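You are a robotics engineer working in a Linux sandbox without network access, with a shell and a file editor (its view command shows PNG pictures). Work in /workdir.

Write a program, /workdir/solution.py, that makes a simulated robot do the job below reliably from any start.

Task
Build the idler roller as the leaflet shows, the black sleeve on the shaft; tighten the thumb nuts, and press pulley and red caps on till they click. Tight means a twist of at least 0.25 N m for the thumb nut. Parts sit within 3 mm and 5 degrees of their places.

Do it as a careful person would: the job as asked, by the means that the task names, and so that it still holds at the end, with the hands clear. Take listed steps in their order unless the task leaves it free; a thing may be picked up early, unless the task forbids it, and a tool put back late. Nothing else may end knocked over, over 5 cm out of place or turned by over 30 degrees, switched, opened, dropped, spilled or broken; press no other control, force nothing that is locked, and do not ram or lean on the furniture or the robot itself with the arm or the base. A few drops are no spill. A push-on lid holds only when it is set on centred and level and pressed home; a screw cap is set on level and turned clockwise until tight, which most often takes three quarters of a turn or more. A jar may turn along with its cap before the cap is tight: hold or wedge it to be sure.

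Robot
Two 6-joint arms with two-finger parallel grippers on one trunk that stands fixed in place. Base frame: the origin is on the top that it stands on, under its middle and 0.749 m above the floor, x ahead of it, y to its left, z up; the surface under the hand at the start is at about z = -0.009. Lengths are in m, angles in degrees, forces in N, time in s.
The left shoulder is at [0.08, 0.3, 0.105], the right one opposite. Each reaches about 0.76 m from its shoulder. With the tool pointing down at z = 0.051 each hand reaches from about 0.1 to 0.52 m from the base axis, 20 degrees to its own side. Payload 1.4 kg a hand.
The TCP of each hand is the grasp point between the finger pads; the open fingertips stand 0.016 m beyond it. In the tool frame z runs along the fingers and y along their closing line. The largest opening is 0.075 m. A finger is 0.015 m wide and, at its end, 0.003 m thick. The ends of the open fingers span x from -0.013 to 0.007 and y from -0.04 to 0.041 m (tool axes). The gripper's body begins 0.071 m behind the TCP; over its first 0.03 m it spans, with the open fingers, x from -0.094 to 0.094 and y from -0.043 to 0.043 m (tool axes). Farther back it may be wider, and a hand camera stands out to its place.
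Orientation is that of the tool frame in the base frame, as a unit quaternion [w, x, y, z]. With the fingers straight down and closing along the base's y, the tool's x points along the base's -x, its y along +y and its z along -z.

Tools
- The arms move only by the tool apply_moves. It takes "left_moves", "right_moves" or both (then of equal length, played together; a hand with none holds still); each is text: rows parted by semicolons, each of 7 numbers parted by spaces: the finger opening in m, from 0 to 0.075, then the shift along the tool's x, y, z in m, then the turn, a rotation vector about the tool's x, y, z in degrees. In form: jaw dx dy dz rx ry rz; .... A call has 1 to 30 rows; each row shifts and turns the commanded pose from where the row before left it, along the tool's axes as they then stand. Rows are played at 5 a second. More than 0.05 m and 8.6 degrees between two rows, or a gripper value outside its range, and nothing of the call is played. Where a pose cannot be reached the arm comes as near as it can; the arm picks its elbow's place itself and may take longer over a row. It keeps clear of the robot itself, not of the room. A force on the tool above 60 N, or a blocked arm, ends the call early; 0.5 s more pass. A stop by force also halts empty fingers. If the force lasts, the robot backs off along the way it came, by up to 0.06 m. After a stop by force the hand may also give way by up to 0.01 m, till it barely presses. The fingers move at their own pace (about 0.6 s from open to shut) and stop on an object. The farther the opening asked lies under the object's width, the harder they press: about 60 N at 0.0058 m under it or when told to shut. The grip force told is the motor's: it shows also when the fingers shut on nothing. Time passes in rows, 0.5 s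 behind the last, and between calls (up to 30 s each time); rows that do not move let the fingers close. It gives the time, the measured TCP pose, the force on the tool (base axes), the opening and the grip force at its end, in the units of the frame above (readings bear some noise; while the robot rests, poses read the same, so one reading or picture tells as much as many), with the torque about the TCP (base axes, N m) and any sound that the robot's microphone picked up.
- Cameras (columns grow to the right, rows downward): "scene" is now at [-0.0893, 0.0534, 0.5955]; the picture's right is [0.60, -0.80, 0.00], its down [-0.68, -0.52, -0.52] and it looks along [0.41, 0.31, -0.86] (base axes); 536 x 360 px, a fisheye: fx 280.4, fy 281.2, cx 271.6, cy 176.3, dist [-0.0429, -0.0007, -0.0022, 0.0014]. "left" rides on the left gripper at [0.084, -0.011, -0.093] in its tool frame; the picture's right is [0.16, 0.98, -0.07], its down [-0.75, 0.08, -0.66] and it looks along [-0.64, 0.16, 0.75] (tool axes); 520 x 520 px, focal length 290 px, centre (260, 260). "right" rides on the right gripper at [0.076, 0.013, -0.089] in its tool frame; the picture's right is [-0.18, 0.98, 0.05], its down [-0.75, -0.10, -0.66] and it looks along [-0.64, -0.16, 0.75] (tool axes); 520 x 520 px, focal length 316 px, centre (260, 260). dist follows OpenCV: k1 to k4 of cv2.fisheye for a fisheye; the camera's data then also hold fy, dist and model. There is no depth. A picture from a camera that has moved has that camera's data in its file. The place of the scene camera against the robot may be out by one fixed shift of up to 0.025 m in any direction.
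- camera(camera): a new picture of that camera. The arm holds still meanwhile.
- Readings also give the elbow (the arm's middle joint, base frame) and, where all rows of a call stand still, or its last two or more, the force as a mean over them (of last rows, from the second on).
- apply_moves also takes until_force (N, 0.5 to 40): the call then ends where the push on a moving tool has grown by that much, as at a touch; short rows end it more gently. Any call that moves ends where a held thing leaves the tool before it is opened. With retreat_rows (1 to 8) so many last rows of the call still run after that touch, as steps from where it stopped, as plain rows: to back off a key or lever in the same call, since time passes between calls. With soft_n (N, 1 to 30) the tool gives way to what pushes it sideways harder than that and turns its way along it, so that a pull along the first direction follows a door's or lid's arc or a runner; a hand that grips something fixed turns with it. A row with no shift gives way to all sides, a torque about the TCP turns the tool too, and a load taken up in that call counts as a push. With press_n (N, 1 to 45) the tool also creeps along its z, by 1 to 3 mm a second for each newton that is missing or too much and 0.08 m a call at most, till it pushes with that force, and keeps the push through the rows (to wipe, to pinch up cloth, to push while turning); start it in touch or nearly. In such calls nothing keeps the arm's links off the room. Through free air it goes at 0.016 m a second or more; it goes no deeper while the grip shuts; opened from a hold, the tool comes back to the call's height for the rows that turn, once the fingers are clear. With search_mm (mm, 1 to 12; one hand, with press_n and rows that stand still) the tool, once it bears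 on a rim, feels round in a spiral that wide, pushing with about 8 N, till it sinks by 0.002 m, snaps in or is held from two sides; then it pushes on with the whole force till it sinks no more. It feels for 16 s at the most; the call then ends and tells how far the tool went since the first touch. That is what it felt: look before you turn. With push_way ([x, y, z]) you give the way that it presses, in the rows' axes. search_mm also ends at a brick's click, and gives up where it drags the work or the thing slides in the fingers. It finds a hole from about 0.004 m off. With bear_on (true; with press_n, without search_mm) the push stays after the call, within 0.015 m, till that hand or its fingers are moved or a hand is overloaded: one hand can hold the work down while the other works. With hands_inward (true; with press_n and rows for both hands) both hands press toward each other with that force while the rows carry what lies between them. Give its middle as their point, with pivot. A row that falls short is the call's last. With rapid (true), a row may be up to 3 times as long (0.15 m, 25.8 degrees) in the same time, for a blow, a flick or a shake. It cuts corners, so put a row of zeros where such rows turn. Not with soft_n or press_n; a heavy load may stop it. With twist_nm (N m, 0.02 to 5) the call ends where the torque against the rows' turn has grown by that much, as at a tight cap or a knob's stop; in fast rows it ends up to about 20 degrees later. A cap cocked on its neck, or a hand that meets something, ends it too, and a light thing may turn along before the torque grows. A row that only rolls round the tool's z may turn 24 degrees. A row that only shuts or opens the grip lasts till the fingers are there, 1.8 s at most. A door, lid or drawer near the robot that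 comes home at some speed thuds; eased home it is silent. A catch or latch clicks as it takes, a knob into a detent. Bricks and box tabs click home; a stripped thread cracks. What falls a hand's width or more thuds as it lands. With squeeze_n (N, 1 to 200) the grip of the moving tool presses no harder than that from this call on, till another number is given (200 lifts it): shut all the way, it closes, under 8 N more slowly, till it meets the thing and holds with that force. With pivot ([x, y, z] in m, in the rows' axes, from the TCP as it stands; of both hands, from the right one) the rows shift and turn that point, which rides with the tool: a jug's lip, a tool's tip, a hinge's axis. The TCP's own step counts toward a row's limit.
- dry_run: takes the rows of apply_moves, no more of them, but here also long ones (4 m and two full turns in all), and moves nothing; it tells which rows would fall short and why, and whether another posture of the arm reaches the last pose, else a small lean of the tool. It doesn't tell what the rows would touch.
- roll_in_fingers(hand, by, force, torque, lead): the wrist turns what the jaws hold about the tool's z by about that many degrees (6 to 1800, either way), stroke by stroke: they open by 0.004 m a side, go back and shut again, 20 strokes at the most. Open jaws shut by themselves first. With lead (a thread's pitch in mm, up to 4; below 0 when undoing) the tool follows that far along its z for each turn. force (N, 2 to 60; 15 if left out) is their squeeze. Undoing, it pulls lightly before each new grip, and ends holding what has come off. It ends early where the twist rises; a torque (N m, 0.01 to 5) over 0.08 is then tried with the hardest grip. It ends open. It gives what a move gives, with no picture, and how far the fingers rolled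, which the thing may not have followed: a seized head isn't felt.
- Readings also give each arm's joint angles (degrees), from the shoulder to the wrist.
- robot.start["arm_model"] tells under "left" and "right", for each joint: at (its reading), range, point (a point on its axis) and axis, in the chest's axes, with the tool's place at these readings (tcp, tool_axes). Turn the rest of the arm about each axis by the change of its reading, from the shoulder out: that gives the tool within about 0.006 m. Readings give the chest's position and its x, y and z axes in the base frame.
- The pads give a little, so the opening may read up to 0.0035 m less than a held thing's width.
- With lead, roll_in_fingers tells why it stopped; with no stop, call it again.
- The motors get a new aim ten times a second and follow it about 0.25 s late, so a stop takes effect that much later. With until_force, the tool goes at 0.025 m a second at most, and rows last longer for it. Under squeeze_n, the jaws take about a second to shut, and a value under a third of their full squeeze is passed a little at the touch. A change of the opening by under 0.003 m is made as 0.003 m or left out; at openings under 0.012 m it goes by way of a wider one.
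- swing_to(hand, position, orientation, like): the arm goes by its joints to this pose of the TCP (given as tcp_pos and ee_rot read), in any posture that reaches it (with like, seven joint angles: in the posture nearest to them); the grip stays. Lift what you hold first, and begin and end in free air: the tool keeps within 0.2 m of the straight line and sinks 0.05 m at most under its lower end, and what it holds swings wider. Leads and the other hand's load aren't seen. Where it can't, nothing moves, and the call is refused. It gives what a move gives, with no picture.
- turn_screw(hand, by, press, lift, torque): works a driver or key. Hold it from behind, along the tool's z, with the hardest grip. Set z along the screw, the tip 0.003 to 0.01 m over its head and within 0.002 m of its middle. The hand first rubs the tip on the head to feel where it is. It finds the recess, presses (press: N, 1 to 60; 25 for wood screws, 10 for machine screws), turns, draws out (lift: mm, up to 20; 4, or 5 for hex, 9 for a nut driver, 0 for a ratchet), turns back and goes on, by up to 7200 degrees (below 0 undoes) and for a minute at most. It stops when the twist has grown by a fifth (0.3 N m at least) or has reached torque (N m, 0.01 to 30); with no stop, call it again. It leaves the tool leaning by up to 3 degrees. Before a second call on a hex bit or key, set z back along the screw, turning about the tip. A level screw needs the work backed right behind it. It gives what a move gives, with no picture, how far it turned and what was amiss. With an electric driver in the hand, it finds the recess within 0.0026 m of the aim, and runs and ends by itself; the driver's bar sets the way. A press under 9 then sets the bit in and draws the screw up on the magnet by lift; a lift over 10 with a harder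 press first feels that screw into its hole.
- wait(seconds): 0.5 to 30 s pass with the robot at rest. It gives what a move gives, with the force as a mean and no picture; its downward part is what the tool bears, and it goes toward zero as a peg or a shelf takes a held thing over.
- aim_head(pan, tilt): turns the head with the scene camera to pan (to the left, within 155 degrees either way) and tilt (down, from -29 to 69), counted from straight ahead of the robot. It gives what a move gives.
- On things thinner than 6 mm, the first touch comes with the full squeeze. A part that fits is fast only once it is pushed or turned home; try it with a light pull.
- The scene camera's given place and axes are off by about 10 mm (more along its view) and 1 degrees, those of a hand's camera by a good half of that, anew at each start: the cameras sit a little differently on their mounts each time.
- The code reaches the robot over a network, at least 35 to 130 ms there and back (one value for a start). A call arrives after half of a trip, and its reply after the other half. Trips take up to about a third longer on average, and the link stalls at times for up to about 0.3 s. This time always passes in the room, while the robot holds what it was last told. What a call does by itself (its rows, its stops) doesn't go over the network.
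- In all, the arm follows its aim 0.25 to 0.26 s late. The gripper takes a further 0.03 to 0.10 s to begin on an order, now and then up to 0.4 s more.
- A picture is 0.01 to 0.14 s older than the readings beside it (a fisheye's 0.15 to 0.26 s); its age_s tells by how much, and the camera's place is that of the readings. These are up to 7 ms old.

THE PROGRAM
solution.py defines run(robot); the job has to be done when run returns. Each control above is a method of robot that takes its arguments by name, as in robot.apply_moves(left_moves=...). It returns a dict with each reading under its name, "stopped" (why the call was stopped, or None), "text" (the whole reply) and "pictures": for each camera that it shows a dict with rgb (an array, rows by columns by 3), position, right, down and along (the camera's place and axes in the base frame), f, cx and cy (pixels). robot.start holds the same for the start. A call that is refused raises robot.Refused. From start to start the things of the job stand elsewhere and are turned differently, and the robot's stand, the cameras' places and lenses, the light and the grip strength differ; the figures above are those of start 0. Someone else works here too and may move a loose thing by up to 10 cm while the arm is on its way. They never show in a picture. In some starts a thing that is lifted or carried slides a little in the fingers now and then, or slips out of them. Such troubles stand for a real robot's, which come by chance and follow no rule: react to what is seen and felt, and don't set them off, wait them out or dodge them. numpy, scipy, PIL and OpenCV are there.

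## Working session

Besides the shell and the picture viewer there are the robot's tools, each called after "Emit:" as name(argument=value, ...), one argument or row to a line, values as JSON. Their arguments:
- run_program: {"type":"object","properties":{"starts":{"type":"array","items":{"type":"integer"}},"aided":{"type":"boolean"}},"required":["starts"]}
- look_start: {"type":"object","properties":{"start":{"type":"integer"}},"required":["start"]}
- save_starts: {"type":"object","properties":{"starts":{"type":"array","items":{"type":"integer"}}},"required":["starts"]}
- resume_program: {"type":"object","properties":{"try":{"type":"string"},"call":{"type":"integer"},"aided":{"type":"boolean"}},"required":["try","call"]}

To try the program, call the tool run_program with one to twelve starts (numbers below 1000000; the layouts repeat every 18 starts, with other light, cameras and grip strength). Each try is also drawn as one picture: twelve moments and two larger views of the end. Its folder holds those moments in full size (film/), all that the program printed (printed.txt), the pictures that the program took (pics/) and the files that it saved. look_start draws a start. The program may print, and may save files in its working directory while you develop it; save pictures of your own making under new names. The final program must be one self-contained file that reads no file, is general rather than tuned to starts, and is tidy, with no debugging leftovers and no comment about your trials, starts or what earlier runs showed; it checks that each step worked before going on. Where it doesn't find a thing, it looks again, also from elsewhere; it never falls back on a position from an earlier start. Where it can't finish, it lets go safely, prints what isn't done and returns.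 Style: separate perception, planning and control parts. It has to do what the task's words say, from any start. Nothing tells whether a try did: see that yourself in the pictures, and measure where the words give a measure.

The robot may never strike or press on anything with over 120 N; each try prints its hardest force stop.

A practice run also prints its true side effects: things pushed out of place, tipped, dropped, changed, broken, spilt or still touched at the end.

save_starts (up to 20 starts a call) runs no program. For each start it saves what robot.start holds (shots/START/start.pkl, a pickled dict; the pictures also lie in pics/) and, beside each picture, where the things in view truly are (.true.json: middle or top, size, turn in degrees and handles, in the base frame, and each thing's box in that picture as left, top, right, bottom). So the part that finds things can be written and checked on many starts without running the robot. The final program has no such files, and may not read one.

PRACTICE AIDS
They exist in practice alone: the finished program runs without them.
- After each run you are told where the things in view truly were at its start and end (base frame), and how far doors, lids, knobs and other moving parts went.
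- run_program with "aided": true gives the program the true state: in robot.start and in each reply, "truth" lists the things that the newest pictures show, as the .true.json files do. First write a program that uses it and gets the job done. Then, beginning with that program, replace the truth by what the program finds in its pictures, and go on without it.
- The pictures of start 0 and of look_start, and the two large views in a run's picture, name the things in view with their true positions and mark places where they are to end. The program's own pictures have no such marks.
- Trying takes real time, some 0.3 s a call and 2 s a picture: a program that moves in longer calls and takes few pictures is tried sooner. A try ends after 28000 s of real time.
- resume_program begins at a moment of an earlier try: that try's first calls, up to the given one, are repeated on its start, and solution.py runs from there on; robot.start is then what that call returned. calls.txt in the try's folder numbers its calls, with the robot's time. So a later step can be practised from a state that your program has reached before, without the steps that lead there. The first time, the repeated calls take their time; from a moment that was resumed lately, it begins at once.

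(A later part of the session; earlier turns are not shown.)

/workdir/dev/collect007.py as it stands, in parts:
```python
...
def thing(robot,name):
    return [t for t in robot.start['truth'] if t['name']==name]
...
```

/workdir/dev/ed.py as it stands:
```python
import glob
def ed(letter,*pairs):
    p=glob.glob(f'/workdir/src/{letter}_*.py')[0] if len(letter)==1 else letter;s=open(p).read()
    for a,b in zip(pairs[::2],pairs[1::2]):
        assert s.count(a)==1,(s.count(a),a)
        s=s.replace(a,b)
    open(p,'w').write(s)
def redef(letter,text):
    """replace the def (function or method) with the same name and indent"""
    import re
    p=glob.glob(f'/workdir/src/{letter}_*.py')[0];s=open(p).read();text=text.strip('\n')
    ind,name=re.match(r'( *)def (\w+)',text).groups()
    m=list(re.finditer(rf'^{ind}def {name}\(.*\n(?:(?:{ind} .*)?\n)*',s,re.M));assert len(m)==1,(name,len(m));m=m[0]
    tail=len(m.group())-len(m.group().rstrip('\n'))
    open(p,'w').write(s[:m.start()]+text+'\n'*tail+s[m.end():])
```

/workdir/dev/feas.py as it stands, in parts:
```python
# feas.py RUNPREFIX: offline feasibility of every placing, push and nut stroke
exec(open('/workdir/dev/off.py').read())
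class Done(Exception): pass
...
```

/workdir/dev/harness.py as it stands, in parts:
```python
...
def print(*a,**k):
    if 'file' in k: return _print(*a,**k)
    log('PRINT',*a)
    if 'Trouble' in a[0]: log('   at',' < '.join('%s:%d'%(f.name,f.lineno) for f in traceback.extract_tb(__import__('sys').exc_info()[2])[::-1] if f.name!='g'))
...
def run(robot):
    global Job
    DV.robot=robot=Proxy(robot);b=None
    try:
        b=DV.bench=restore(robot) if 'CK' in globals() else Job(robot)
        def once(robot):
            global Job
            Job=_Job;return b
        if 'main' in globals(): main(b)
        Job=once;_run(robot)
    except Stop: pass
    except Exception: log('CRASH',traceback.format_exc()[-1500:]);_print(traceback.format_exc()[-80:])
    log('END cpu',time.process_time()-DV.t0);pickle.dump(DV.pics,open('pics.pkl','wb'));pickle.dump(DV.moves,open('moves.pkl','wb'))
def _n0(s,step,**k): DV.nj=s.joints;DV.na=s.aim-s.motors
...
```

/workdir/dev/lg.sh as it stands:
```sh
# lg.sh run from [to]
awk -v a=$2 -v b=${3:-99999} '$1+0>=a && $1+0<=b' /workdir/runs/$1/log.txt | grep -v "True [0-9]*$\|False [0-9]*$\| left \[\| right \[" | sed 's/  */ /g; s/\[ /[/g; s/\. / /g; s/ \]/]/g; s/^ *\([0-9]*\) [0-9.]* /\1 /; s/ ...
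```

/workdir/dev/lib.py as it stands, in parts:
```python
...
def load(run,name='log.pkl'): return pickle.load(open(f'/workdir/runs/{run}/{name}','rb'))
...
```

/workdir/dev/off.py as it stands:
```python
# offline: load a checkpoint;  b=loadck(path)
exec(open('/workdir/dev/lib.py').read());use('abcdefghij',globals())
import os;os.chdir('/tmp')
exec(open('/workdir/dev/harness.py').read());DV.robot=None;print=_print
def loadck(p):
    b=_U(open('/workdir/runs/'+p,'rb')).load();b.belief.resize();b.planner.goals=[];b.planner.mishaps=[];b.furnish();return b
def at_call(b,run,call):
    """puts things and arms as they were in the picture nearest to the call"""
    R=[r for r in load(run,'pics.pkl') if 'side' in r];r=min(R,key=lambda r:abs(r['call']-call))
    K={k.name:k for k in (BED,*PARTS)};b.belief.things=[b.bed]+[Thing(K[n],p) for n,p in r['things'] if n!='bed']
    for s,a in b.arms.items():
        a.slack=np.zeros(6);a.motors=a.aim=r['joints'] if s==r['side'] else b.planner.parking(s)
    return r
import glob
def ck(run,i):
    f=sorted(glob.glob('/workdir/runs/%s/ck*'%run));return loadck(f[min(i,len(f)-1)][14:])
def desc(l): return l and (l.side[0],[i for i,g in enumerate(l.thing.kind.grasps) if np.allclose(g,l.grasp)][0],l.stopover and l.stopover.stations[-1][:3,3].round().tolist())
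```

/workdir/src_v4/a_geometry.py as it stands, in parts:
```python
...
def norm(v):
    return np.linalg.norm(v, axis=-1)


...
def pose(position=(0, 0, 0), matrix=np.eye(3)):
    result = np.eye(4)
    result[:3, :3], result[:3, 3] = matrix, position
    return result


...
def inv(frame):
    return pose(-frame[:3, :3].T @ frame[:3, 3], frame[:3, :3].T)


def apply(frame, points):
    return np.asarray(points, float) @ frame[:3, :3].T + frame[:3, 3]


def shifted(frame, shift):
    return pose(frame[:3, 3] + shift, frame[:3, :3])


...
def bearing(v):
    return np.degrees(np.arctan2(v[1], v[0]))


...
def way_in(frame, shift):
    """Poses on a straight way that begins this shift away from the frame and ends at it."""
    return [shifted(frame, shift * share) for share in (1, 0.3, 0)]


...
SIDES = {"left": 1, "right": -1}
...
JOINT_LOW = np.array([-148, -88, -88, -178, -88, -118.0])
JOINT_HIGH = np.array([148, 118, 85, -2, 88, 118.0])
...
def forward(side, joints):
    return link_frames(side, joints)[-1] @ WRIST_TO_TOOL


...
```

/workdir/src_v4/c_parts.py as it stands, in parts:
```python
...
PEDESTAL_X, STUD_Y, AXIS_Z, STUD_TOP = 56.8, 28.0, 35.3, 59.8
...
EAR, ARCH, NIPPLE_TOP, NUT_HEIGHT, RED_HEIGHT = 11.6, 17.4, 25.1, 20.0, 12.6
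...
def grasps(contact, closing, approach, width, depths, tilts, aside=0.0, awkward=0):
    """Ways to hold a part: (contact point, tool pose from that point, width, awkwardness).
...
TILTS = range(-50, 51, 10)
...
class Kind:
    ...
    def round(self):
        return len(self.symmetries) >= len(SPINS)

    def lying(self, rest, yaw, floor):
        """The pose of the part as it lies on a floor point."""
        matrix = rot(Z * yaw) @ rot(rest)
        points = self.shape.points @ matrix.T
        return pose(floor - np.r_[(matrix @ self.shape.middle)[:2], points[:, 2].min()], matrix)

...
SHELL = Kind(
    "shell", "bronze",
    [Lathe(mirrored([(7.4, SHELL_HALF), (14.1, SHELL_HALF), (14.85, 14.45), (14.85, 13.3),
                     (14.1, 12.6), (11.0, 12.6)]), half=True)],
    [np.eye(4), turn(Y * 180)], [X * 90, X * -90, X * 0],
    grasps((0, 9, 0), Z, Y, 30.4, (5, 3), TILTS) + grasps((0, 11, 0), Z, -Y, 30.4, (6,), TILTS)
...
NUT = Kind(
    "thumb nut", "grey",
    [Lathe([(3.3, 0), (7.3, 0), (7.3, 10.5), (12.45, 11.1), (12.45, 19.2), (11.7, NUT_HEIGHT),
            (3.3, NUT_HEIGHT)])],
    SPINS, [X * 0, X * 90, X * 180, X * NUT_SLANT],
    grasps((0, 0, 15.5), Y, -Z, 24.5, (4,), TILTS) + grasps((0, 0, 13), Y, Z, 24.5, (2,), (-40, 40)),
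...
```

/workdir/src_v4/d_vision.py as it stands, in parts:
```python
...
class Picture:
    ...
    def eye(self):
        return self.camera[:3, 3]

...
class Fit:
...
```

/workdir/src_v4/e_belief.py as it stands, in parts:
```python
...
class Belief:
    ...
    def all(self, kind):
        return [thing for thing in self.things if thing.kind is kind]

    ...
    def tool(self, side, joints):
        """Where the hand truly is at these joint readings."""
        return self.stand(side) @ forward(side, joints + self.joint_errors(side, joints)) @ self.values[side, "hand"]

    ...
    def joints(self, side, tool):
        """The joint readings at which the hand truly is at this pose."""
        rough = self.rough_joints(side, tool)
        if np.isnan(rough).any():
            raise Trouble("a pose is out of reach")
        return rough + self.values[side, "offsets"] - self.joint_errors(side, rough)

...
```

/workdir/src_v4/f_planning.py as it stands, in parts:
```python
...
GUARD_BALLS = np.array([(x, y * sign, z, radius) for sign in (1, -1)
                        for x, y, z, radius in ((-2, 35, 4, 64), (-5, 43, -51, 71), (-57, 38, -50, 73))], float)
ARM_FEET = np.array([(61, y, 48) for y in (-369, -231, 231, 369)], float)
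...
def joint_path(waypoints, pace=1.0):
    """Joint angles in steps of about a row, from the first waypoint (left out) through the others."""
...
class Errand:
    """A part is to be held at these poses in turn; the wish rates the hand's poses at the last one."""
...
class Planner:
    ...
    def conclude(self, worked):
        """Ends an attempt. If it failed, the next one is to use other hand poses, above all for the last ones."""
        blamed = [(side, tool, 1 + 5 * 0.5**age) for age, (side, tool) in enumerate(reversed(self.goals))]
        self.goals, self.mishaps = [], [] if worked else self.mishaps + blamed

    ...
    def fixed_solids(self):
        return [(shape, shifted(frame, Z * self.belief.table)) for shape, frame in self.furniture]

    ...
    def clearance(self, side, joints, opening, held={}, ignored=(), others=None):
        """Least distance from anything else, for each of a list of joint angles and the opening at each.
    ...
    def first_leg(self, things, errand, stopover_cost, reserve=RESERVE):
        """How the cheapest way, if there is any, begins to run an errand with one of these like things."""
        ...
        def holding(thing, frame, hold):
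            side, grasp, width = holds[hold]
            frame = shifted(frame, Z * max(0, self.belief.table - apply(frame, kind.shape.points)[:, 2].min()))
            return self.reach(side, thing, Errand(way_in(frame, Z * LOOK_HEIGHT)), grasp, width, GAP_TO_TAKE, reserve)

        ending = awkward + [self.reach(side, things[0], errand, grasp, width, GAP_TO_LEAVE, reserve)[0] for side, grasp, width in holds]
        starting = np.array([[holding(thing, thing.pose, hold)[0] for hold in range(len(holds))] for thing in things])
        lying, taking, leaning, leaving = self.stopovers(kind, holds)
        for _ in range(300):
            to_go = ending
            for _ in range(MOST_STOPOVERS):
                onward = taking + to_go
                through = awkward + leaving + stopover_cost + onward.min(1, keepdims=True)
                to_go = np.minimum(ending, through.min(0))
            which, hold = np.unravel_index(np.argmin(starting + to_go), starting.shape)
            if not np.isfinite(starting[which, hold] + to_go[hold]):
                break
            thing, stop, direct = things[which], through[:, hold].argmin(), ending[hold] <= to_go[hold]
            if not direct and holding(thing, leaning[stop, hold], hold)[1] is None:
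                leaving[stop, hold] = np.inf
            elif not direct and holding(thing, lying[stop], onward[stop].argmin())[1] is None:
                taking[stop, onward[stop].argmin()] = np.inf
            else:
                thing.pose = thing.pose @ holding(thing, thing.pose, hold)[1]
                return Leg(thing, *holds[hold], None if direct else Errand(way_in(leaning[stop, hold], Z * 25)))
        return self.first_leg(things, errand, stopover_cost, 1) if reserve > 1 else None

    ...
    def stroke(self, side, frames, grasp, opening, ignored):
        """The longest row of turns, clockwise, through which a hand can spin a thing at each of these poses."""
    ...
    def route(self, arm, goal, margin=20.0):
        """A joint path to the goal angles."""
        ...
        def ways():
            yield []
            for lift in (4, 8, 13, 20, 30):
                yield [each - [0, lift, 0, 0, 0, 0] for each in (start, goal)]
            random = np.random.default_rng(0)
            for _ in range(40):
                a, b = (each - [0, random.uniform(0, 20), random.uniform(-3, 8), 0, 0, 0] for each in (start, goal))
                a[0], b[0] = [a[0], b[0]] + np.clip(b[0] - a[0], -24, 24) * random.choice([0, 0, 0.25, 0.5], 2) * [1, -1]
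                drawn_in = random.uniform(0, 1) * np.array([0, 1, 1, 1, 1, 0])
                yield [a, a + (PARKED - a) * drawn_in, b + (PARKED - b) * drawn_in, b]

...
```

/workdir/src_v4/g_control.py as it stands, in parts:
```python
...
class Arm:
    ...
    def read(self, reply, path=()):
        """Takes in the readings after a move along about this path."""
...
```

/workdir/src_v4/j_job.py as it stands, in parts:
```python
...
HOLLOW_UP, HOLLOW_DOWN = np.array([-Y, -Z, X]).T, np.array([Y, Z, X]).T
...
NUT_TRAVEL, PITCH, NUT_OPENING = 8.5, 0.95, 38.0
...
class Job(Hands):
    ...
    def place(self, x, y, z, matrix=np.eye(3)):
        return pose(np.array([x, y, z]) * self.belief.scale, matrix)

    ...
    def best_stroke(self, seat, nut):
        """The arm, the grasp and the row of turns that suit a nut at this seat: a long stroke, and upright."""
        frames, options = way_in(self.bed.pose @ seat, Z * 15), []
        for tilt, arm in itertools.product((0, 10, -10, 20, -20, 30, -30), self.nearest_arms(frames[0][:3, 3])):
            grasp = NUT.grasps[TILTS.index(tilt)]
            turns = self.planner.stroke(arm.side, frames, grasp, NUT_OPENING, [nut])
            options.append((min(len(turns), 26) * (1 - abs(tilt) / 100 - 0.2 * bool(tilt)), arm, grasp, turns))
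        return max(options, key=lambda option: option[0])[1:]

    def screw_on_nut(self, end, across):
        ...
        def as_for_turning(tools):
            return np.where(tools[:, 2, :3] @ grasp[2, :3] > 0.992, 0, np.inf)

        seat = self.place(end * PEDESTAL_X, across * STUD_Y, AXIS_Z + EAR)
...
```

```bash
cd /workdir && cat src/c_*.py | sed -n 1,260p
```

```text
# ======================================================================================
# Models: the hand and the parts, at their nominal size
# ======================================================================================

TIP = 15.0
FINGER_RAILS = np.array([
    [(7.0, 0.0, TIP), (8.7, 0.9, -11.2), (8.2, 3.6, -51.7), (6.2, 5.3, -63.6)],
    [(7.0, 2.8, TIP), (6.8, 7.8, -11.2), (7.3, 25.1, -51.7), (6.5, 26.0, -63.6)],
    [(-5.1, 1.2, TIP), (-26.2, 4.7, -9.0), (-49.6, 12.4, -35.0), (-79.1, 21.0, -63.0)],
    [(-5.1, 0.0, TIP), (-26.2, 0.7, -9.0), (-49.6, 2.4, -35.0), (-79.1, 6.0, -63.0)]])

PEDESTAL_X, STUD_Y, AXIS_Z, STUD_TOP = 56.8, 28.0, 35.3, 59.8
SHELL_HALF, SHAFT_HALF, HEAD, SLEEVE_HALF, PULLEY_HALF = 15.2, 83.0, 5.0, 40.0, 8.1
EAR, ARCH, NIPPLE_TOP, NUT_HEIGHT, RED_HEIGHT = 11.6, 17.4, 25.1, 20.0, 12.6
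PLATE, TRAY_FLOOR, TRAY_RIM = 8.7, 4.0, 14.5
NUT_SLANT = 68.0                        # from upright, of a nut that lies on the rims of its head and neck
LEAFLET_SIZE = (210.0, 96.0, 265.0)     # half width, half depth, height


@functools.lru_cache(maxsize=64)
def hand_shape(side, opening):
    half, way = opening / 2, SIDES[side]
    fingers = [Finger((FINGER_RAILS + half * Y) * [1, sign, 1]) for sign in (1, -1)]
    plate = Prism(rectangle(-31, 6.6, way * (half - 35.6), way * (half + 23.6)), -69.8, -63.6)
    shape = Shape(fingers + [plate, Prism(rectangle(-80, -8, -47, 47), -110, -72, spacing=20)])
    x, _, z = shape.points.T
    shape.weights *= ((x > -11) | (z > -40)) * (z > -71) * np.where(shape.sharp & (z < -55), 0.4, 1)
    return shape


def mirrored(profile):
    return profile + [(radius, -z) for radius, z in reversed(profile)]


def bed_solids():
    solids = [Prism(rectangle(-99.8, 99.8, -47.8, 47.8), 2.0, PLATE, spacing=4)]
    pedestal = ([(-38.7, 9.3), (38.7, 9.3), (38.7, AXIS_Z)] + arc((0, AXIS_Z), 11.3, 0, -180)
                + [(-38.7, AXIS_Z)])
    for x in (-PEDESTAL_X, PEDESTAL_X):
        solids.append(Prism(pedestal, x - 11.8, x + 11.8, ALONG_X, spacing=2.5))
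        solids += [Lathe(rectangle(0, 2.4, AXIS_Z, STUD_TOP), pose((x, y, 0)), facets=20)
                   for y in (-STUD_Y, STUD_Y)]
    return solids


def cap_solids():
    body = ([(38.7, 0.3), (38.7, EAR)] + arc((0, 0), ARCH, 42, 138, 10)
            + [(-38.7, EAR), (-38.7, 0.3)] + arc((0, 0), 11.4, 178.5, 1.5, 12))
    nipple = [(0, ARCH - 0.2), (2.7, ARCH - 0.2), (2.7, 24.5), (2.1, NIPPLE_TOP), (0, NIPPLE_TOP)]
    holes = [Mouth(3.25, pose((0, y, EAR - 0.25))) for y in (-STUD_Y, STUD_Y)]
    return [Prism(body, -11.8, 11.8, ALONG_X), Lathe(nipple, facets=20)] + holes


def tray_shape(length, width):
    """A tray, with its rims thickened by what their place may be off."""
    a, b, rim = length / 2 + 4, width / 2 + 4, 8
    rims = [(-a, a, -b, rim - b), (-a, a, b - rim, b), (-a, rim - a, -b, b), (a - rim, a, -b, b)]
    return Shape([Box(-a, a, -b, b, -10, TRAY_FLOOR)] + [Box(*rim, -10, TRAY_RIM) for rim in rims])


def grasps(contact, closing, approach, width, depths, tilts, aside=0.0, awkward=0):
    """Ways to hold a part: (contact point, tool pose from that point, width, awkwardness).

    The fingertips stand a depth beyond the contact, which lies aside along the tool's x.
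    """
    axes = np.array([np.cross(closing, approach), closing, approach]).T
    return [(np.array(contact, float), pose(matrix=axes @ rot(Y * tilt)) @ pose((-aside, 0, depth - TIP)),
             width, awkward + rank + (tilt / 60)**2) for tilt in tilts for rank, depth in enumerate(depths)]


SPINS = [turn(Z * spin) for spin in range(0, 360, 10)]
HALF_TURN = [np.eye(4), turn(Z * 180)]
SPINS_AND_FLIPS = SPINS + [turn(X * 180) @ spin for spin in SPINS]
TILTS = range(-50, 51, 10)


@dataclass(eq=False)
class Kind:
    """A kind of part. Its rests are the turns it can lie in, the usual ones first."""

    name: str
    colour: str
    solids: list
    symmetries: list
    rests: list
    holds: list = ()
    count: int = 1
    usual: int = 1
    leans: tuple = (15,) * 4        # by how much it may lean as it is let go, and still settle in each rest
    support: float = 0.6            # least share of its contour that shows as edges
    size_doubt: float = 0.005       # share by which its apparent size misleads about its distance
    weight: float = 0.0             # N

    def resize(self, scale):
        self.shape = shape = Shape(self.solids, scale)
        inner = np.random.default_rng(0).uniform(shape.low, shape.high, (1500, 3))
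        self.core = inner[shape.distance(inner) < -0.8][:40]
        self.grasps = np.array([pose(contact * scale) @ tool for contact, tool, _, _ in self.holds])
        self.widths = np.array([width * scale for _, _, width, _ in self.holds])
        self.awkward = np.array([awkward for _, _, _, awkward in self.holds])
        return self

    @property
    def round(self):
        return len(self.symmetries) >= len(SPINS)

    def lying(self, rest, yaw, floor):
        """The pose of the part as it lies on a floor point."""
        matrix = rot(Z * yaw) @ rot(rest)
        points = self.shape.points @ matrix.T
        return pose(floor - np.r_[(matrix @ self.shape.middle)[:2], points[:, 2].min()], matrix)

    def reversed(self, frame):
        """The part end for end, or a shell turned over."""
        return frame @ pose(self.shape.middle, rot((Z if self is SHELL else X) * 180)) @ pose(-self.shape.middle)

    def nearest(self, frame, other):
        """Of the poses that look the same as frame, the one turned most like other."""
        same = frame @ np.array(self.symmetries)
        best = same[np.argmax(np.sum(same[:, :3, :3] * other[:3, :3], (1, 2)))]
        if self.round:
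            return pose(best[:3, 3], rot(swing(other[:3, 2], best[:3, 2])) @ other[:3, :3])
        return best


BED = Kind("bed", "green", bed_solids(), HALF_TURN, [X * 0], support=0.45, size_doubt=0.0015)
SHELL = Kind(
    "shell", "bronze",
    [Lathe(mirrored([(7.4, SHELL_HALF), (14.1, SHELL_HALF), (14.85, 14.45), (14.85, 13.3),
                     (14.1, 12.6), (11.0, 12.6)]), half=True)],
    [np.eye(4), turn(Y * 180)], [X * 90, X * -90, X * 0],
    grasps((0, 9, 0), Z, Y, 30.4, (5, 3), TILTS) + grasps((0, 11, 0), Z, -Y, 30.4, (6,), TILTS)
    + grasps((0, 2, 0), X, -Y, 22.0, (1.7,), (0,), aside=-1)
    + [hold for x in (-11, 11) for hold in grasps((x, 2.5, 0), Z, Y, 30.4, (2.5,), (-20, 0, 20), aside=1, awkward=6)]
    + [hold for y in (-1, 1) for way in (X, -X)
       for hold in grasps((0, 2, 14), way, unit([0, y, -1]), 29.5, (3,), (-5, 5), awkward=8)],
    count=4, usual=2, leans=(40, 105, 12), support=0.52, weight=0.15)
SHAFT_PROFILE = [(0, -SHAFT_HALF), (10.2, -SHAFT_HALF), (10.9, 0.7 - SHAFT_HALF), (10.9, 4.3 - SHAFT_HALF),
                 (10.2, HEAD - SHAFT_HALF), (6.95, HEAD - SHAFT_HALF), (6.95, SHAFT_HALF - 1.2), (5.8, SHAFT_HALF), (0, SHAFT_HALF)]
SHAFT_ENDS = Kind("shaft, with few points along its sides", "grey", [Lathe(SHAFT_PROFILE, spacing=10)], SPINS, [])
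SHAFT = Kind(
    "shaft", "grey", [Lathe(SHAFT_PROFILE, spacing=3)],
    SPINS, [X * 90], [hold for way in (Y, -Y) for hold in grasps((0, 0, -3), way, X, 14.0, (6,), TILTS)],
    support=0.45, size_doubt=0.03, weight=1.8)
SLEEVE = Kind(
    "sleeve", "grey", [Lathe(mirrored([(7.2, SLEEVE_HALF), (11.6, SLEEVE_HALF), (11.8, 39.8)]), spacing=2.5)],
    SPINS_AND_FLIPS, [X * 90, X * 0],
    [hold for z in (0, -10, -20) for hold in grasps((0, 0, z), Y, X, 24.0, (6,), (*TILTS, -35), aside=1, awkward=-0.15 * z)],
    weight=1.5)
PULLEY = Kind(
    "pulley", "yellow",
    [Lathe(mirrored([(7.3, 7.3), (8.1, PULLEY_HALF), (19.8, PULLEY_HALF), (20, 7.9), (20, 6),
                     (15.3, 1.4)]), facets=56)],
    SPINS, [X * 90, X * 0], [hold for way in (Y, -Y) for hold in grasps((0, 0, 0), way, X, 40.0, (8, 4), TILTS, aside=-1)],
    weight=0.3)
CAP = Kind(
    "bearing cap", "green", cap_solids(), HALF_TURN, [X * 0, Y * 90],
    grasps((0, -30, 6), X, -Z, 24.0, (4, 2), TILTS) + grasps((0, 0, 14), X, -Z, 24.0, (5,), TILTS, aside=1, awkward=4)
    + [hold for way in (Z, -Z) for y in (-22, 22) for hold in grasps((-7, y, 6), way, X, 12.0, (3,), (-20, 0, 20), aside=1, awkward=3)],
    count=2, leans=(50, 15), size_doubt=0.003, weight=1.1)
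NUT = Kind(
    "thumb nut", "grey",
    [Lathe([(3.3, 0), (7.3, 0), (7.3, 10.5), (12.45, 11.1), (12.45, 19.2), (11.7, NUT_HEIGHT),
            (3.3, NUT_HEIGHT)])],
    SPINS, [X * 0, X * 90, X * 180, X * NUT_SLANT],
    grasps((0, 0, 15.5), Y, -Z, 24.5, (4,), TILTS) + grasps((0, 0, 13), Y, Z, 24.5, (2,), (-40, 40)),
    count=4, size_doubt=0.03, weight=0.45)
RED_CAP = Kind(
    "red cap", "red",
    [Lathe([(0, 9), (3.1, 9), (3.1, 0.3), (7, 0), (7, 9.9), (5, RED_HEIGHT), (0, RED_HEIGHT)], facets=32)],
    SPINS, [X * 0, X * 90, X * 180],
    grasps((0, 0, 6.5), Y, -Z, 14.0, (3.5, 2), TILTS) + grasps((0, 0, 5), Y, Z, 14.0, (2,), (-40, 40)),
    count=2, support=0.7, size_doubt=0.01)
PARTS = (SHELL, SHAFT, SLEEVE, PULLEY, CAP, NUT, RED_CAP)
```

```bash
cd /workdir && cat > /tmp/t1.py <<'E'
exec(open('/workdir/dev/off.py').read())
M=load('059_start102','moves.pkl')
for m in M:
    if 718<=m['call']<=734 and m['side']=='right':
        t=inv(m['bed'])@m['tool']
        print(m['call'],m['rows'],m['aim'].round(1),m['motors'].round(1),t[:3,3].round(1),t[:3,2].round(2),'yaw',round(bearing(-t[:3,0])))
import glob
f=sorted(glob.glob('/workdir/runs/059_start102/ck*'));print(f[-1])
b=ck('059_start102',10)
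seat=b.place(PEDESTAL_X,-STUD_Y,AXIS_Z+EAR)
print(b.bed.pose.round(2))
frames=way_in(b.bed.pose@seat,Z*15)
for tilt in (0,10,-10,20,-20,30,-30,40,-40):
  for side in SIDES:
    g=NUT.grasps[TILTS.index(tilt)]
    T=b.planner.stroke(side,frames,g,NUT_OPENING,[None])
    print(tilt,side,len(T),[round(bearing(-(seat@t@g)[:3,0])) for t in T[[0,-1]]] if len(T) else '',[b.belief.joints(side,frames[-1]@t@g).round() for t in T[[0,-1]]] if len(T) else '')
print(JOINT_LOW,JOINT_HIGH)
E
python /tmp/t1.py
```

```text
719 1 [-76.2  13.2  24.7 -16.9  16.9 -38.6] [-76.5  14.1  25.7 -18.1  17.4 -37.8] [262.3  19.6  53.9] [-0.48  0.11 -0.87] yaw -13
720 18 [-21.1  -5.1  37.7  -8.   21.  -40.3] [-21.5  -5.5  37.1  -8.8  19.8 -39.3] [ 57.2 -22.3 101.1] [-0.39 -0.32 -0.87] yaw 40
722 4 [-22.5  -7.2  40.9 -14.3  18.7 -40.3] [-22.2  -6.   39.9 -13.7  19.2 -39.5] [ 58.3 -18.5  85.8] [-0.38 -0.28 -0.88] yaw 41
724 3 [-20.5  -4.4  40.9 -14.3  18.7 -36.4] [-20.9  -4.8  40.3 -14.   19.3 -37.3] [ 57.4 -21.8  81.9] [-0.37 -0.31 -0.88] yaw 43
725 3 [-21.8  -6.6  40.9 -14.3  18.7 -39.1] [-21.5  -5.7  40.3 -14.   19.2 -38.4] [ 57.4 -20.8  83.4] [-0.37 -0.29 -0.88] yaw 42
727 14 [-21.8   0.7  40.9 -14.3  18.7 -39.1] [-21.8  -0.7  40.4 -14.5  19.6 -38.4] [ 57.7 -21.   73.5] [-0.38 -0.36 -0.85] yaw 40
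728 16 [22.7 13.5 24.5 -6.3 -5.6 10.8] [22.3 12.7 25.9 -7.1 -1.1  5.9] [ 40.8 -33.7  73.8] [ 0.33 -0.39 -0.86] yaw 133
729 1 [22.3 12.5 25.7 -6.7 -1.1  5.9] [22.2 12.7 25.9 -7.1 -0.8  5.7] [ 40.8 -33.7  73.8] [ 0.33 -0.39 -0.86] yaw 133
730 3 [22.3 12.5 25.7 -6.7 -1.1  5.9] [22.1 12.7 25.9 -7.1 -0.8  5.7] [ 40.7 -33.8  73.8] [ 0.33 -0.39 -0.86] yaw 133
731 14 [ 58.2 -11.3  45.2 -15.6 -24.8  52.4] [ 58.4 -11.2  43.4 -16.6 -23.2  50.9] [ 35.7 -28.9  84.9] [ 0.34  0.31 -0.89] yaw -144
733 3 [ 58.2 -11.3  45.2 -15.6 -24.8  52.4] [ 58.5 -11.2  43.4 -16.6 -23.2  51. ] [ 35.6 -29.   84.9] [ 0.34  0.32 -0.89] yaw -144
734 5 [ 57.6 -13.5  37.6  -9.5 -24.8  52. ] [ 57.9 -12.9  38.5 -10.1 -23.5  51.5] [ 35.2 -27.9 111.4] [ 0.34  0.32 -0.88] yaw -144
/workdir/runs/059_start102/ck0706.pkl
[[  -0.29    0.96   -0.    241.41]
 [  -0.96   -0.29   -0.   -220.01]
 [  -0.     -0.      1.     -1.6 ]
 [   0.      0.      0.      1.  ]]
0 left 0  
0 right 1 [-174, -174] [array([ 28., -22.,  45., -23.,  -0.,  53.]), array([ 28., -22.,  45., -23.,  -0.,  53.])]
10 left 0  
10 right 3 [-158, -174] [array([ 39., -18.,  45., -21.,  -8.,  58.]), array([ 35., -14.,  42., -21.,  -7.,  46.])]
-10 left 0  
-10 right 0  
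20 left 0  
20 right 4 [-150, -174] [array([ 48., -13.,  46., -20., -16.,  55.]), array([ 40.,  -5.,  39., -18., -13.,  39.])]
-20 left 0  
-20 right 0  
30 left 0  
30 right 11 [-142, 138] [array([ 58.,  -9.,  47., -19., -24.,  52.]), array([22., 13., 26., -9., -5., 10.])]
-30 left 0  
-30 right 0  
40 left 0  
40 right 3 [-142, -158] [array([ 63.,   0.,  46., -18., -29.,  43.]), array([ 55.,   8.,  39., -14., -25.,  35.])]
-40 left 9 [55, -9] [array([-80.,  46., -31., -54.,  18.,  20.]), array([-70.,  53., -45., -41., -28., -40.])]
-40 right 0  
[-148.  -88.  -88. -178.  -88. -118.] [148. 118.  85.  -2.  88. 118.]
```

```bash
cd /workdir && cat > /tmp/e1.py <<'E'
exec(open('/workdir/dev/ed.py').read())
ed('j','''            return np.where(tools[:, 2, :3] @ grasp[2, :3] > 0.992, 0, np.inf)
''','''            unlike = np.linalg.norm((tools[:, None] - self.bed.pose @ seat @ turns @ grasp)[..., :3, :3], axis=(2, 3))
            return np.where(unlike.min(1) < 0.22, 0, np.inf)
''','(0, 10, -10, 20, -20, 30, -30)','(0, 10, -10, 20, -20, 30, -30, 40, -40)')
E
python /tmp/e1.py; cat dev/feas.py; W=170 sh dev/lg.sh 059_start106 545 700 | grep -v "^[0-9]* \(bed\|shell\|settle\)" | head -60
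```

```text
# feas.py RUNPREFIX: offline feasibility of every placing, push and nut stroke
exec(open('/workdir/dev/off.py').read())
class Done(Exception): pass
def ending(b,kind,places,sides=tuple(SIDES),wish=Errand.wish):
    e=Errand([b.bed.pose@p for p in places],sides,wish);t=(b.belief.loose([kind]) or [Thing(kind,np.eye(4))])[0]
    for res in (4,1):
        o=[(*b.planner.reach(s,t,e,g,w,GAP_TO_LEAVE,res),s,g,w) for s in sides for g,w in zip(kind.grasps,kind.widths)]
        o=[x for x in o if x[1] is not None]
        if o: break
    OUT.append('%s%d%s'%(kind.name.split()[-1][:2],len(o),'!'*(res==1)))
    if not o: raise Done
    c,spin,s,g,w=min(o,key=lambda x:x[0]);return b.arms[s],t,np.array(places)@spin,g,w
def setarm(b,a,tool): a.slack=np.zeros(6);a.motors=a.aim=b.belief.joints(a.side,tool)
def push(b,side,point,way,force,opening,others,run_up,tag):
    T=b.planner.pushing(side,point,way,force,opening,[b.arms[OPPOSITE[side]].joints,*others],run_up)
    OUT.append(tag+('-NONE' if T is None else '%d'%angle(T[:3,2],way)))
    if T is None: raise Done
    setarm(b,b.arms[side],T)
def fetch(b,*a,**k): ending(b,*a,**k);raise Done
def thread(b,kind,half,later,wish):
    outside = b.on_axis(SHAFT_FORWARD + SHAFT_HALF + half + 5)
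    places = [shifted(b.on_axis(MOUTH_X + half), Z * 45), shifted(outside, Z * 35), outside, b.on_axis(MOUTH_X + half)]
    a,t,(_,over,outside,ready,*later),g,w=ending(b,kind,places+later,('right',),wish)
    setarm(b,a,b.bed.pose@outside@g);a.width=w;sh=b.belief.all(SHAFT)[0];b.belief.mount(sh,b.on_axis(SHAFT_FORWARD));way=b.bed.pose[:3,0]
    others=[b.belief.joints('right',b.bed.pose@shifted(p,X*25.5)@g) for p in later];head=apply(sh.pose,-Z*SHAFT_HALF*b.belief.scale)
    push(b,'left',head,way,10,0,others,25,'L')
    if kind is PULLEY:
        b.belief.mount(t,b.on_axis(MOUTH_X+PULLEY_HALF));setarm(b,a,shifted(b.bed.pose@later[0]@g,Z*35))
        push(b,'left',head,way,51,0,[],3,'L');b.arms['left'].width=0
        push(b,'right',apply(t.pose,(0,2,PULLEY_HALF)),-way,51,20,[],0,'R')
    raise Done
Job.fetch=fetch;Job.thread=thread;Job.inspect=lambda *a:0
_bs=Job.best_stroke
def bs(b,*a):
    r=_bs(b,*a);OUT.append('[%d/%d]'%(len(r[2]),angle(r[1][:3,2],-Z)+.5));return r
Job.best_stroke=bs
for d in sorted(glob.glob('/workdir/runs/'+sys.argv[1]+'*')):
    run=d[14:];OUT=[];cks={}
    for i in range(len(glob.glob(d+'/ck*'))): cks[ck(run,i).dev_done]=i
    for i in range(1,16):
        if i not in cks: continue
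        b=ck(run,cks[i]);b.retrying=False;b.vain_presses=0
        if len(cks)>16 and i>5 and i+1 in cks: b=ck(run,cks[i+1]);b.retrying=False
        for s,a in b.arms.items(): a.slack=np.zeros(6);a.motors=a.aim=b.planner.parkings[s]
        try: list(b.steps())[i][1]()
        except Done: pass
        except Trouble as e: OUT.append('TROUBLE')
    print(run[:3],run[9:].rjust(3),' '.join(OUT),flush=True)
548 grip 28.6 29.15 [2 0 0.7 0 0 0]
574 grip 28.6 29.15 [-0.5 0 -0.7 0 0 0]
577 PRINT Trouble with the left upper shell: no free way for the right arm.
577 at route:1699 < travel:2005 < bring:2415 < fetch:2441 < lay_upper_shell:2810 < persist:2602
596 FOUND_AT shell False
607 grip 28.6 29.15 [-0.1 0 -0.9 0 0 0]
610 PRINT Trouble with the left upper shell: no free way for the right arm.
610 at route:1699 < travel:2005 < bring:2415 < fetch:2441 < lay_upper_shell:2810 < persist:2602
629 FOUND_AT shell False
640 grip 28.6 29.15 [0.3 0 0.1 0 0 0]
643 PRINT Trouble with the left upper shell: no free way for the right arm.
643 at route:1699 < travel:2005 < bring:2415 < fetch:2441 < lay_upper_shell:2810 < persist:2602
662 FOUND_AT shell False
673 grip 28.6 29.15 [-1.1 0 0.3 0 0 0]
676 PRINT Trouble with the left upper shell: no free way for the right arm.
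676 at route:1699 < travel:2005 < bring:2415 < fetch:2441 < lay_upper_shell:2810 < persist:2602
695 FOUND_AT shell False
```

```bash
cd /workdir && grep -n "LEG\|PRINT" runs/059_start106/log.txt | awk '$2>500 && $2<760' | cut -c1-150; cat > /tmp/t2.py <<'E'
exec(open('/workdir/dev/off.py').read())
run='059_start106'
M=load(run,'moves.pkl')
for m in M:
    if (570<=m['call']<=578 or 700<=m['call']<=715):
        t=m['tool']
        print(m['call'],m['side'],m['rows'],m['motors'].round(1),t[:3,3].round(1),t[:3,2].round(2),'yaw',round(bearing(-t[:3,0])))
for i in range(16):
    b=ck(run,i)
    if b.dev_done==7: break
print(b.bed.pose.round(2),b.planner.parkings,[ (f[:3,3].round(),bearing(f[:3,0])) for s,f in b.planner.fixed_solids()])
E
python /tmp/t2.py
```

```text
444: 526  722.5  LEG shell [596. 420.   8.] left [45] [215.  95.  14.]
459: 562  769.3  LEG shell [209.  95.  12.] right [41] [122. 119.   1.]
469: 577  793.0 PRINT Trouble with the left upper shell: no free way for the right arm.
477: 596  826.5  LEG shell [209.  95.  12.] right [41] [122. 119.   1.]
487: 610  848.7 PRINT Trouble with the left upper shell: no free way for the right arm.
495: 629  881.7  LEG shell [209.  96.  11.] right [41] [122. 119.   1.]
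505: 643  903.6 PRINT Trouble with the left upper shell: no free way for the right arm.
513: 662  937.1  LEG shell [209.  97.  11.] right [41] [122. 119.   1.]
523: 676  959.2 PRINT Trouble with the left upper shell: no free way for the right arm.
531: 695  993.2  LEG shell [209.  99.  11.] right [41] [122. 119.   1.]
545: 719 1033.9  LEG shell [121. 117.   4.] left [33] None
575: 750 1079.0  LEG bearing cap [238. -91.  13.] left [9] None
571 right 3 [ 73.5  12.9  27.5 -82.7 -10.3 -15.9] [205.9  92.5  34.4] [ 0.38  0.52 -0.76] yaw 53
573 right 3 [ 73.5  13.   27.6 -82.8 -11.1 -16.3] [206.8  92.5  34. ] [ 0.39  0.51 -0.76] yaw 52
574 right 4 [ 73.5  13.   27.6 -82.9 -11.2 -16.5] [207.   92.5  33.9] [ 0.39  0.51 -0.76] yaw 52
575 right 5 [ 73.4  10.8  23.7 -76.9 -11.2 -16.4] [207.1  94.   60.2] [ 0.39  0.52 -0.76] yaw 52
577 right 1 [ 73.4  10.8  23.7 -76.8 -11.2 -16.4] [207.   93.6  60. ] [ 0.39  0.51 -0.76] yaw 52
578 left 3 [ 60.6 -10.1  21.8 -11.7   0.3  -0.4] [158.  454.3 134.2] [ 0.03 -0.04 -1.  ] yaw 64
702 right 7 [ 73.2  12.7  25.4 -80.4 -11.3 -15.8] [207.9  95.7  44. ] [ 0.39  0.51 -0.76] yaw 53
704 right 4 [ 73.7  13.9  26.5 -83.  -11.3 -15.9] [207.9  97.8  34.5] [ 0.39  0.52 -0.76] yaw 53
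706 right 4 [ 73.8  13.9  26.5 -83.1 -11.5 -16.2] [208.   97.7  34.2] [ 0.4   0.52 -0.76] yaw 53
707 right 5 [ 73.7  11.5  22.7 -77.2 -11.5 -16.4] [208.1  99.6  61.4] [ 0.4   0.52 -0.76] yaw 52
709 right 1 [ 73.7  11.5  22.7 -77.2 -11.5 -16.4] [208.1  99.5  61.4] [ 0.4   0.52 -0.76] yaw 52
710 right 20 [ 61.9  33.3   1.2 -38.2  34.7 -91.2] [139.5 111.2  40.7] [-0.46  0.26 -0.85] yaw -30
712 right 5 [ 61.8  34.9   4.  -42.3  34.8 -91.2] [139.  108.8  19.1] [-0.46  0.26 -0.85] yaw -30
713 right 4 [ 61.7  35.8   4.  -42.4  35.2 -91.2] [138.4 108.2  14.1] [-0.47  0.25 -0.84] yaw -31
714 right 1 [ 61.8  35.7   3.9 -42.2  35.1 -91.1] [138.4 108.3  14.6] [-0.47  0.25 -0.84] yaw -31
715 right 3 [ 61.8  35.7   3.9 -42.2  35.1 -91.1] [138.4 108.3  14.6] [-0.47  0.25 -0.84] yaw -31
[[ -0.86   0.52  -0.   376.74]
 [ -0.52  -0.86  -0.   104.45]
 [ -0.    -0.     1.    -3.4 ]
 [  0.     0.     0.     1.  ]] {'left': array([ 60., -10.,  22., -12.,   0.,   0.]), 'right': array([  0., -10.,  22., -12.,   0.,   0.])} [(array([ 565., -107.,   -3.]), np.float64(-140.92730555387823)), (array([ 565., -107.,   -3.]), np.float64(-140.92730555387823)), (array([ 173., -126.,   -3.]), np.float64(50.15116149802377)), (array([576., 321.,  -3.]), np.float64(44.80053290224386))]
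```

```bash
cd /workdir && cat > /tmp/t2.py <<'E'
exec(open('/workdir/dev/off.py').read())
run='059_start106'
for i in range(16):
    b=ck(run,i)
    if b.dev_done==7: break
r=at_call(b,run,576)
a=b.arms['right'];a.width=28.6;a.opening=0
sh=min(b.belief.all(SHELL),key=lambda t:norm(t.middle-a.tool[:3,3]));a.held={sh:Fit(inv(SHELL.grasps[41]),np.eye(6))}
start=a.joints;goal=np.array([ 61.9,33.3,1.2,-38.2,34.7,-91.2])
P=b.planner
def cl(vias):
    path=joint_path([start,*vias,goal],1)
    g=[(cdist(ARM_FEET, apply(forward('right', each), GUARD_BALLS[:, :3])) - GUARD_BALLS[:, 3]).min() for each in path]
    print(' all',P.clearance('right',path,28.6,a.held).round());print(' noarm',P.clearance('right',path,28.6,a.held,others=()).round());print(' guard',np.round(g))
cl([])
for lift in (8,20): cl([e-[0,lift,0,0,0,0] for e in (start,goal)])
E
python /tmp/t2.py
```

```text
 all [17. 11.  5.  1. -2. -4. -4. -4. -2.  0.  3.  7. 11. 15. 11.  9.]
 noarm [17. 11.  5.  1. -2. -4. -4. -4. -2.  0.  3.  7. 11. 15. 11.  9.]
 guard [83. 77. 73. 69. 65. 62. 59. 57. 55. 54. 53. 53. 53. 53. 54. 56.]
 all [32. 32. 24. 17. 12.  7.  4.  2.  3.  2.  2.  5.  9. 15. 24. 34. 46. 59. 29.  9.]
 noarm [32. 32. 24. 17. 12.  7.  4.  2.  3.  2.  2.  5.  9. 15. 24. 34. 46. 59. 29.  9.]
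 guard [ 95. 108. 101.  95.  89.  84.  80.  76.  73.  71.  69.  68.  67.  67.  67.  68.  69.  70.  59.  56.]
 all [ 32.  31.  30.  28.  19.  12.   5.  -1.  -6.  -9. -11. -11. -10. -11.  -9.  -5.   1.   9.  19.  30.  44.  55.  40.   9.]
 noarm [ 32.  31.  30.  28.  19.  12.   5.  -1.  -6.  -9. -11. -11. -10. -11.  -9.  -5.   1.   9.  19.  30.  44.  55.  40.   9.]
 guard [ 98. 116. 140. 168. 161. 155. 150. 145. 141. 137. 134. 132. 130. 129. 129. 128. 127. 127. 128. 129. 101.  78.  61.  56.]
```

```bash
cd /workdir && cat > /tmp/e1.py <<'E'
exec(open('/workdir/dev/ed.py').read())
ed('f','''                a, b = (each - [0, random.uniform(0, 20), random.uniform(-3, 8), 0, 0, 0] for each in (start, goal))
''','''                a, b = (each - [0, random.uniform(0, 20), random.uniform(-3, 8), 0, 0, 0] for each in (start, goal))
                yield [a, a + (b - a) * random.choice([0, 0.5, 1], 6), b]
''','''        for _ in range(300):
            to_go = ending''','''        for tolerated in np.linspace(3, 30, 300):     # by how much a stopover may turn out worse than it was rated
            to_go = ending''','''            if not direct and holding(thing, leaning[stop, hold], hold)[1] is None:
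                leaving[stop, hold] = np.inf
            elif not direct and holding(thing, lying[stop], onward[stop].argmin())[1] is None:
                taking[stop, onward[stop].argmin()] = np.inf
''','''            next_hold = onward[stop].argmin()
            if not direct and (cost := holding(thing, leaning[stop, hold], hold)[0]) > leaving[stop, hold] + tolerated:
                leaving[stop, hold] = cost
            elif not direct and (cost := holding(thing, lying[stop], next_hold)[0]) > taking[stop, next_hold] + tolerated:
                taking[stop, next_hold] = cost
''')
E
python /tmp/e1.py; cat >> /tmp/t2.py <<'E'
import time;t=time.time()
p=P.route(a,goal);print(time.time()-t,P.clearance('right',p,28.6,a.held).round())
a.held={};a.motors=a.aim=P.parkings['right']
r=at_call(b,run,597);sh=min(b.belief.all(SHELL),key=lambda t:norm(t.middle-[209,95,11]))
seat = b.place(-PEDESTAL_X, 0, AXIS_Z, HOLLOW_DOWN)
def crosswise(tools): return np.where(abs(tools[:, :3, 1] @ b.bed.pose[:3, 0]) < 0.5, 0, np.inf)
e=Errand([b.bed.pose@p for p in way_in(seat,Z*35)],wish=crosswise)
for k in range(3):
    t=time.time();l=P.first_leg([sh],e,4);print(desc(l),time.time()-t)
    P.goals=[(l.side,shifted(l.thing.pose@l.grasp,Z*45)),(l.side,l.stopover.stations[0]@l.grasp)];P.conclude(False)
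E
python /tmp/t2.py | tail -5
```

```text
 guard [ 98. 116. 140. 168. 161. 155. 150. 145. 141. 137. 134. 132. 130. 129. 129. 128. 127. 127. 128. 129. 101.  78.  61.  56.]
0.8396022319793701 [34. 34. 34. 32. 29. 28. 29. 32. 36. 42. 49. 54. 60. 67. 74. 81. 85. 86. 81. 77. 72. 67. 62. 58. 55. 64. 39.  9.]
('r', 41, [122.0, 119.0, 1.0]) 0.7226779460906982
('r', 41, [122.0, 119.0, 1.0]) 0.7276651859283447
('r', 41, [122.0, 119.0, 1.0]) 0.7447683811187744
```

```bash
cd /workdir && grep -n "REFUSED\|PRINT\| at " runs/059_start102/log.txt | head -8 | cut -c1-330; W=170 sh dev/lg.sh 059_start102 366 385; cat > /tmp/t3.py <<'E'
exec(open('/workdir/dev/off.py').read())
run='059_start102'
M=load(run,'moves.pkl')
for m in M:
    if (366<=m['call']<=382):
        t=m['tool']
        print(m['call'],m['side'],m['rows'],m['motors'].round(1),t[:3,3].round(1),t[:3,2].round(2),'yaw',round(bearing(-t[:3,0])))
E
python /tmp/t3.py
```

```text
340: 379  662.9 PRINT Trouble with the pulley: a pose was out of reach.
341: 379  662.9    at call:1919 < call:3092 < play:1929 < play:1798 < follow:1801 < travel:2005 < touch:2523 < press_pulley:2789 < fit_pulley:2766 < persist:2602
636: 731 1224.1 PRINT Trouble with the near right thumb nut: something is in the right hand's way.
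637: 731 1224.1    at turn_down:2910 < screw_on_nut:2870 < persist:2602
649: 752 1265.0 PRINT Trouble with the near right thumb nut: no hand can turn a nut there.
650: 752 1265.0    at screw_on_nut:2858 < persist:2602
657: 766 1300.9 PRINT Trouble with the near right thumb nut: no hand can turn a nut there.
658: 766 1300.9    at screw_on_nut:2858 < persist:2602
366 bed s0.77 v0.70 [0.2 -0.5 0.7 0.2 0 -0] m4
366 pulley s0.87 v0.97 [0.3 -0.6 -0.5 -0.4 0.1 0.3] m0
366 measure True pulley [79.4 0.5 32]
366 TRUTH pulley [78.4 -0.1 32] 163.0 90 belief [79.4 0.5 32]
369 bed s0.74 v0.81 [-0.8 -0.5 -0.4 0.2 -0 -0.1] m2
369 shaft s0.75 v0.29 [-0.6 2 1.5 -0 -0 0] m1
369 measure True shaft [6.8 -0 32.5]
369 TRUTH shaft [5.1 0.5 33] 162.0 90 belief [6.8 -0 32.5]
371 bed s0.71 v0.78 [-0 0.2 0.5 0 0 -0.1] m1
371 shaft s0.76 v0.28 [-0.3 4 1.7 -0 0 0.1] m1
371 measure True shaft [7.1 -0 32.5]
371 TRUTH shaft [5.1 0.5 33] 162.0 90 belief [7.1 -0 32.5]
373 bed s0.71 v0.78 [0.3 -0 0.1 0 0 -0] m0
373 shaft s0.72 v0.25 [-0.1 3.2 1.2 -0 0 0.1] m1
373 measure True shaft [6.8 -0 32.5]
373 TRUTH shaft [5.1 0.5 33] 162.0 90 belief [6.8 -0 32.5]
374 settle True 1 [0.4 0 -0.4 0 -0.4 -0.3]
376 settle True 2 [-0.3 -0.4 -0.6 0.1 -0.7 -0.5]
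377 settle True 1 [0.5 -0.6 -0.2 -0.5 -0.6 -0.4]
379 >> apply_moves {} right hand out of reach, approached as far as the arm can: row 13 (row 13: the arm would meet the robot's body; short by 0.001 m and 5.0 degrees)
379 PRINT Trouble with the pulley: a pose was out of reach.
379 at call:1919 < call:3092 < play:1929 < play:1798 < follow:1801 < travel:2005 < touch:2523 < press_pulley:2789 < fit_pulley:2766 < persist:2602
367 left 1 [-48.4  38.    4.4 -77.5 -52.6  26.7] [ 260.5 -135.6   37.5] [-0.38 -0.78 -0.51] yaw -31
368 left 6 [-43.9  39.3   3.1 -70.8 -55.9  39. ] [ 276.3 -114.9   44.4] [-0.4  -0.77 -0.5 ] yaw -22
370 left 4 [-45.6  40.1   3.  -74.  -55.1  40.8] [ 272.5 -125.4   40.5] [-0.39 -0.78 -0.49] yaw -23
372 left 3 [-46.5  40.6   2.2 -73.9 -54.6  41.9] [ 268.9 -131.6   40.1] [-0.4  -0.77 -0.5 ] yaw -23
374 left 3 [-46.5  40.6   2.2 -73.9 -54.   42.5] [ 269.7 -131.9   39. ] [-0.39 -0.77 -0.51] yaw -22
375 left 3 [-47.1  40.6   2.1 -75.1 -53.5  43.2] [ 268.5 -136.3   39.1] [-0.39 -0.77 -0.51] yaw -22
376 left 3 [-46.6  40.7   1.6 -73.9 -53.5  43.2] [ 269.  -135.5   39.6] [-0.39 -0.77 -0.51] yaw -22
377 left 3 [-47.3  40.8   1.5 -74.7 -53.3  43.3] [ 268.4 -138.1   39.1] [-0.39 -0.77 -0.51] yaw -22
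378 right 1 [ -9.5  -7.2  35.3 -11.6  22.9  84.1] [ 219.3 -300.    72.5] [-0.19  0.44 -0.88] yaw 66
379 right 29 [-29.9 -12.6  41.  -16.6  23.9  30.1] [ 191.4 -318.1   77.2] [ 0.05  0.46 -0.89] yaw -4
380 left 3 [-47.3  40.8   1.5 -74.7 -53.1  43.3] [ 268.6 -138.2   38.7] [-0.38 -0.77 -0.51] yaw -22
381 left 9 [-46.7  34.8  -5.5 -61.8 -53.   42.6] [ 269.5 -138.3  108.7] [-0.38 -0.77 -0.51] yaw -22
382 right 3 [-29.9 -12.6  41.  -16.9  23.9  29.4] [ 192.3 -318.    77.1] [ 0.05  0.46 -0.89] yaw -5
```

```bash
cd /workdir; grep -n "tolerated\|random.choice(\[0, 0.5" src/f_*.py | cut -c1-120; grep -n "unlike" src/j_*.py | cut -c1-100; ls runs | grep "^05[678]" | tr '\n' ' '; sed 's/for i in range(1,16)/for i in range(10,14)/' dev/feas.py > dev/feasn.py; (timeout 500 python dev/feasn.py 059 > /tmp/f1.txt 2>&1 &  timeout 500 python dev/feasn.py 058 > /tmp/f2.txt 2>&1; wait); cat /tmp/f1.txt /tmp/f2.txt
```

```text
229:        for tolerated in np.linspace(3, 30, 300):     # by how much a stopover may turn out worse than it was rated
240:            if not direct and (cost := holding(thing, leaning[stop, hold], hold)[0]) > leaving[stop, hold] + tolerat
242:            elif not direct and (cost := holding(thing, lying[stop], next_hold)[0]) > taking[stop, next_hold] + tole
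321:                yield [a, a + (b - a) * random.choice([0, 0.5, 1], 6), b]
298:            unlike = np.linalg.norm((tools[:, None] - self.bed.pose @ seat @ turns @ grasp)[...,
299:            return np.where(unlike.min(1) < 0.22, 0, np.inf)
056_start76 057_start72 058_start100 058_start102 058_start104 058_start105 058_start106 058_start75 058_start79 058_start92 058_start94 058_start96 058_start98 058_start99 059 101 [29/0] nu1 [29/0] nu1 [29/0] nu1 [29/0] nu1
059 102 [29/10] nu1 [11/30] nu1
059 103 [29/0] nu1 [29/0] nu1 [29/0] nu1 [29/0] nu1
059 105 [29/0] nu1 [29/0] nu1 [29/0] nu1 [29/0] nu1
059 106 [29/0] nu1 [29/0] nu1 [28/10] nu1 [29/0] nu1
059 107 [29/0] nu1 [29/0] nu1 [29/0] nu1 [29/0] nu1
059  90 [29/0] nu1 [29/0] nu1 [29/0] nu1 [29/0] nu1
059  91 [29/10] nu1 [29/0] nu1 [29/0] nu1 [29/0] nu1
059  92 [29/0] nu1 [29/0] nu1 [29/0] nu1 [29/0] nu1
059  94 [29/0] nu1 [29/0] nu1 [29/0] nu1 [29/0] nu1
059  95 [29/0] nu1 [29/0] nu1 [29/0] nu1 [29/0] nu1
059  99 [29/0] nu1 [29/0] nu1 [29/0] nu1 [29/0] nu1
058 100 [29/0] nu1 [29/0] nu1 [29/0] nu1 [29/0] nu1
058 102 [29/10] nu1 [11/30] nu1
058 104 [29/0] nu1 [29/0] nu1 [29/0] nu1 [29/0] nu1
058 105 [29/0] nu1 [29/0] nu1 [29/0] nu1 [29/0] nu1
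058 106 
058  75 [29/0] nu1 [29/0] nu1 [29/0] nu1 [29/0] nu1
058  79 [29/0] nu1 [29/0] nu1 [29/0] nu1 [29/0] nu1
058  92 [29/0] nu1 [29/0] nu1 [29/0] nu1 [29/0] nu1
058  94 
058  96 [29/0] nu1 [29/0] nu1 [29/0] nu1 [29/0] nu1
058  98 [29/0] nu1 [29/0] nu1 [29/0] nu1 [29/0] nu1
058  99 
```

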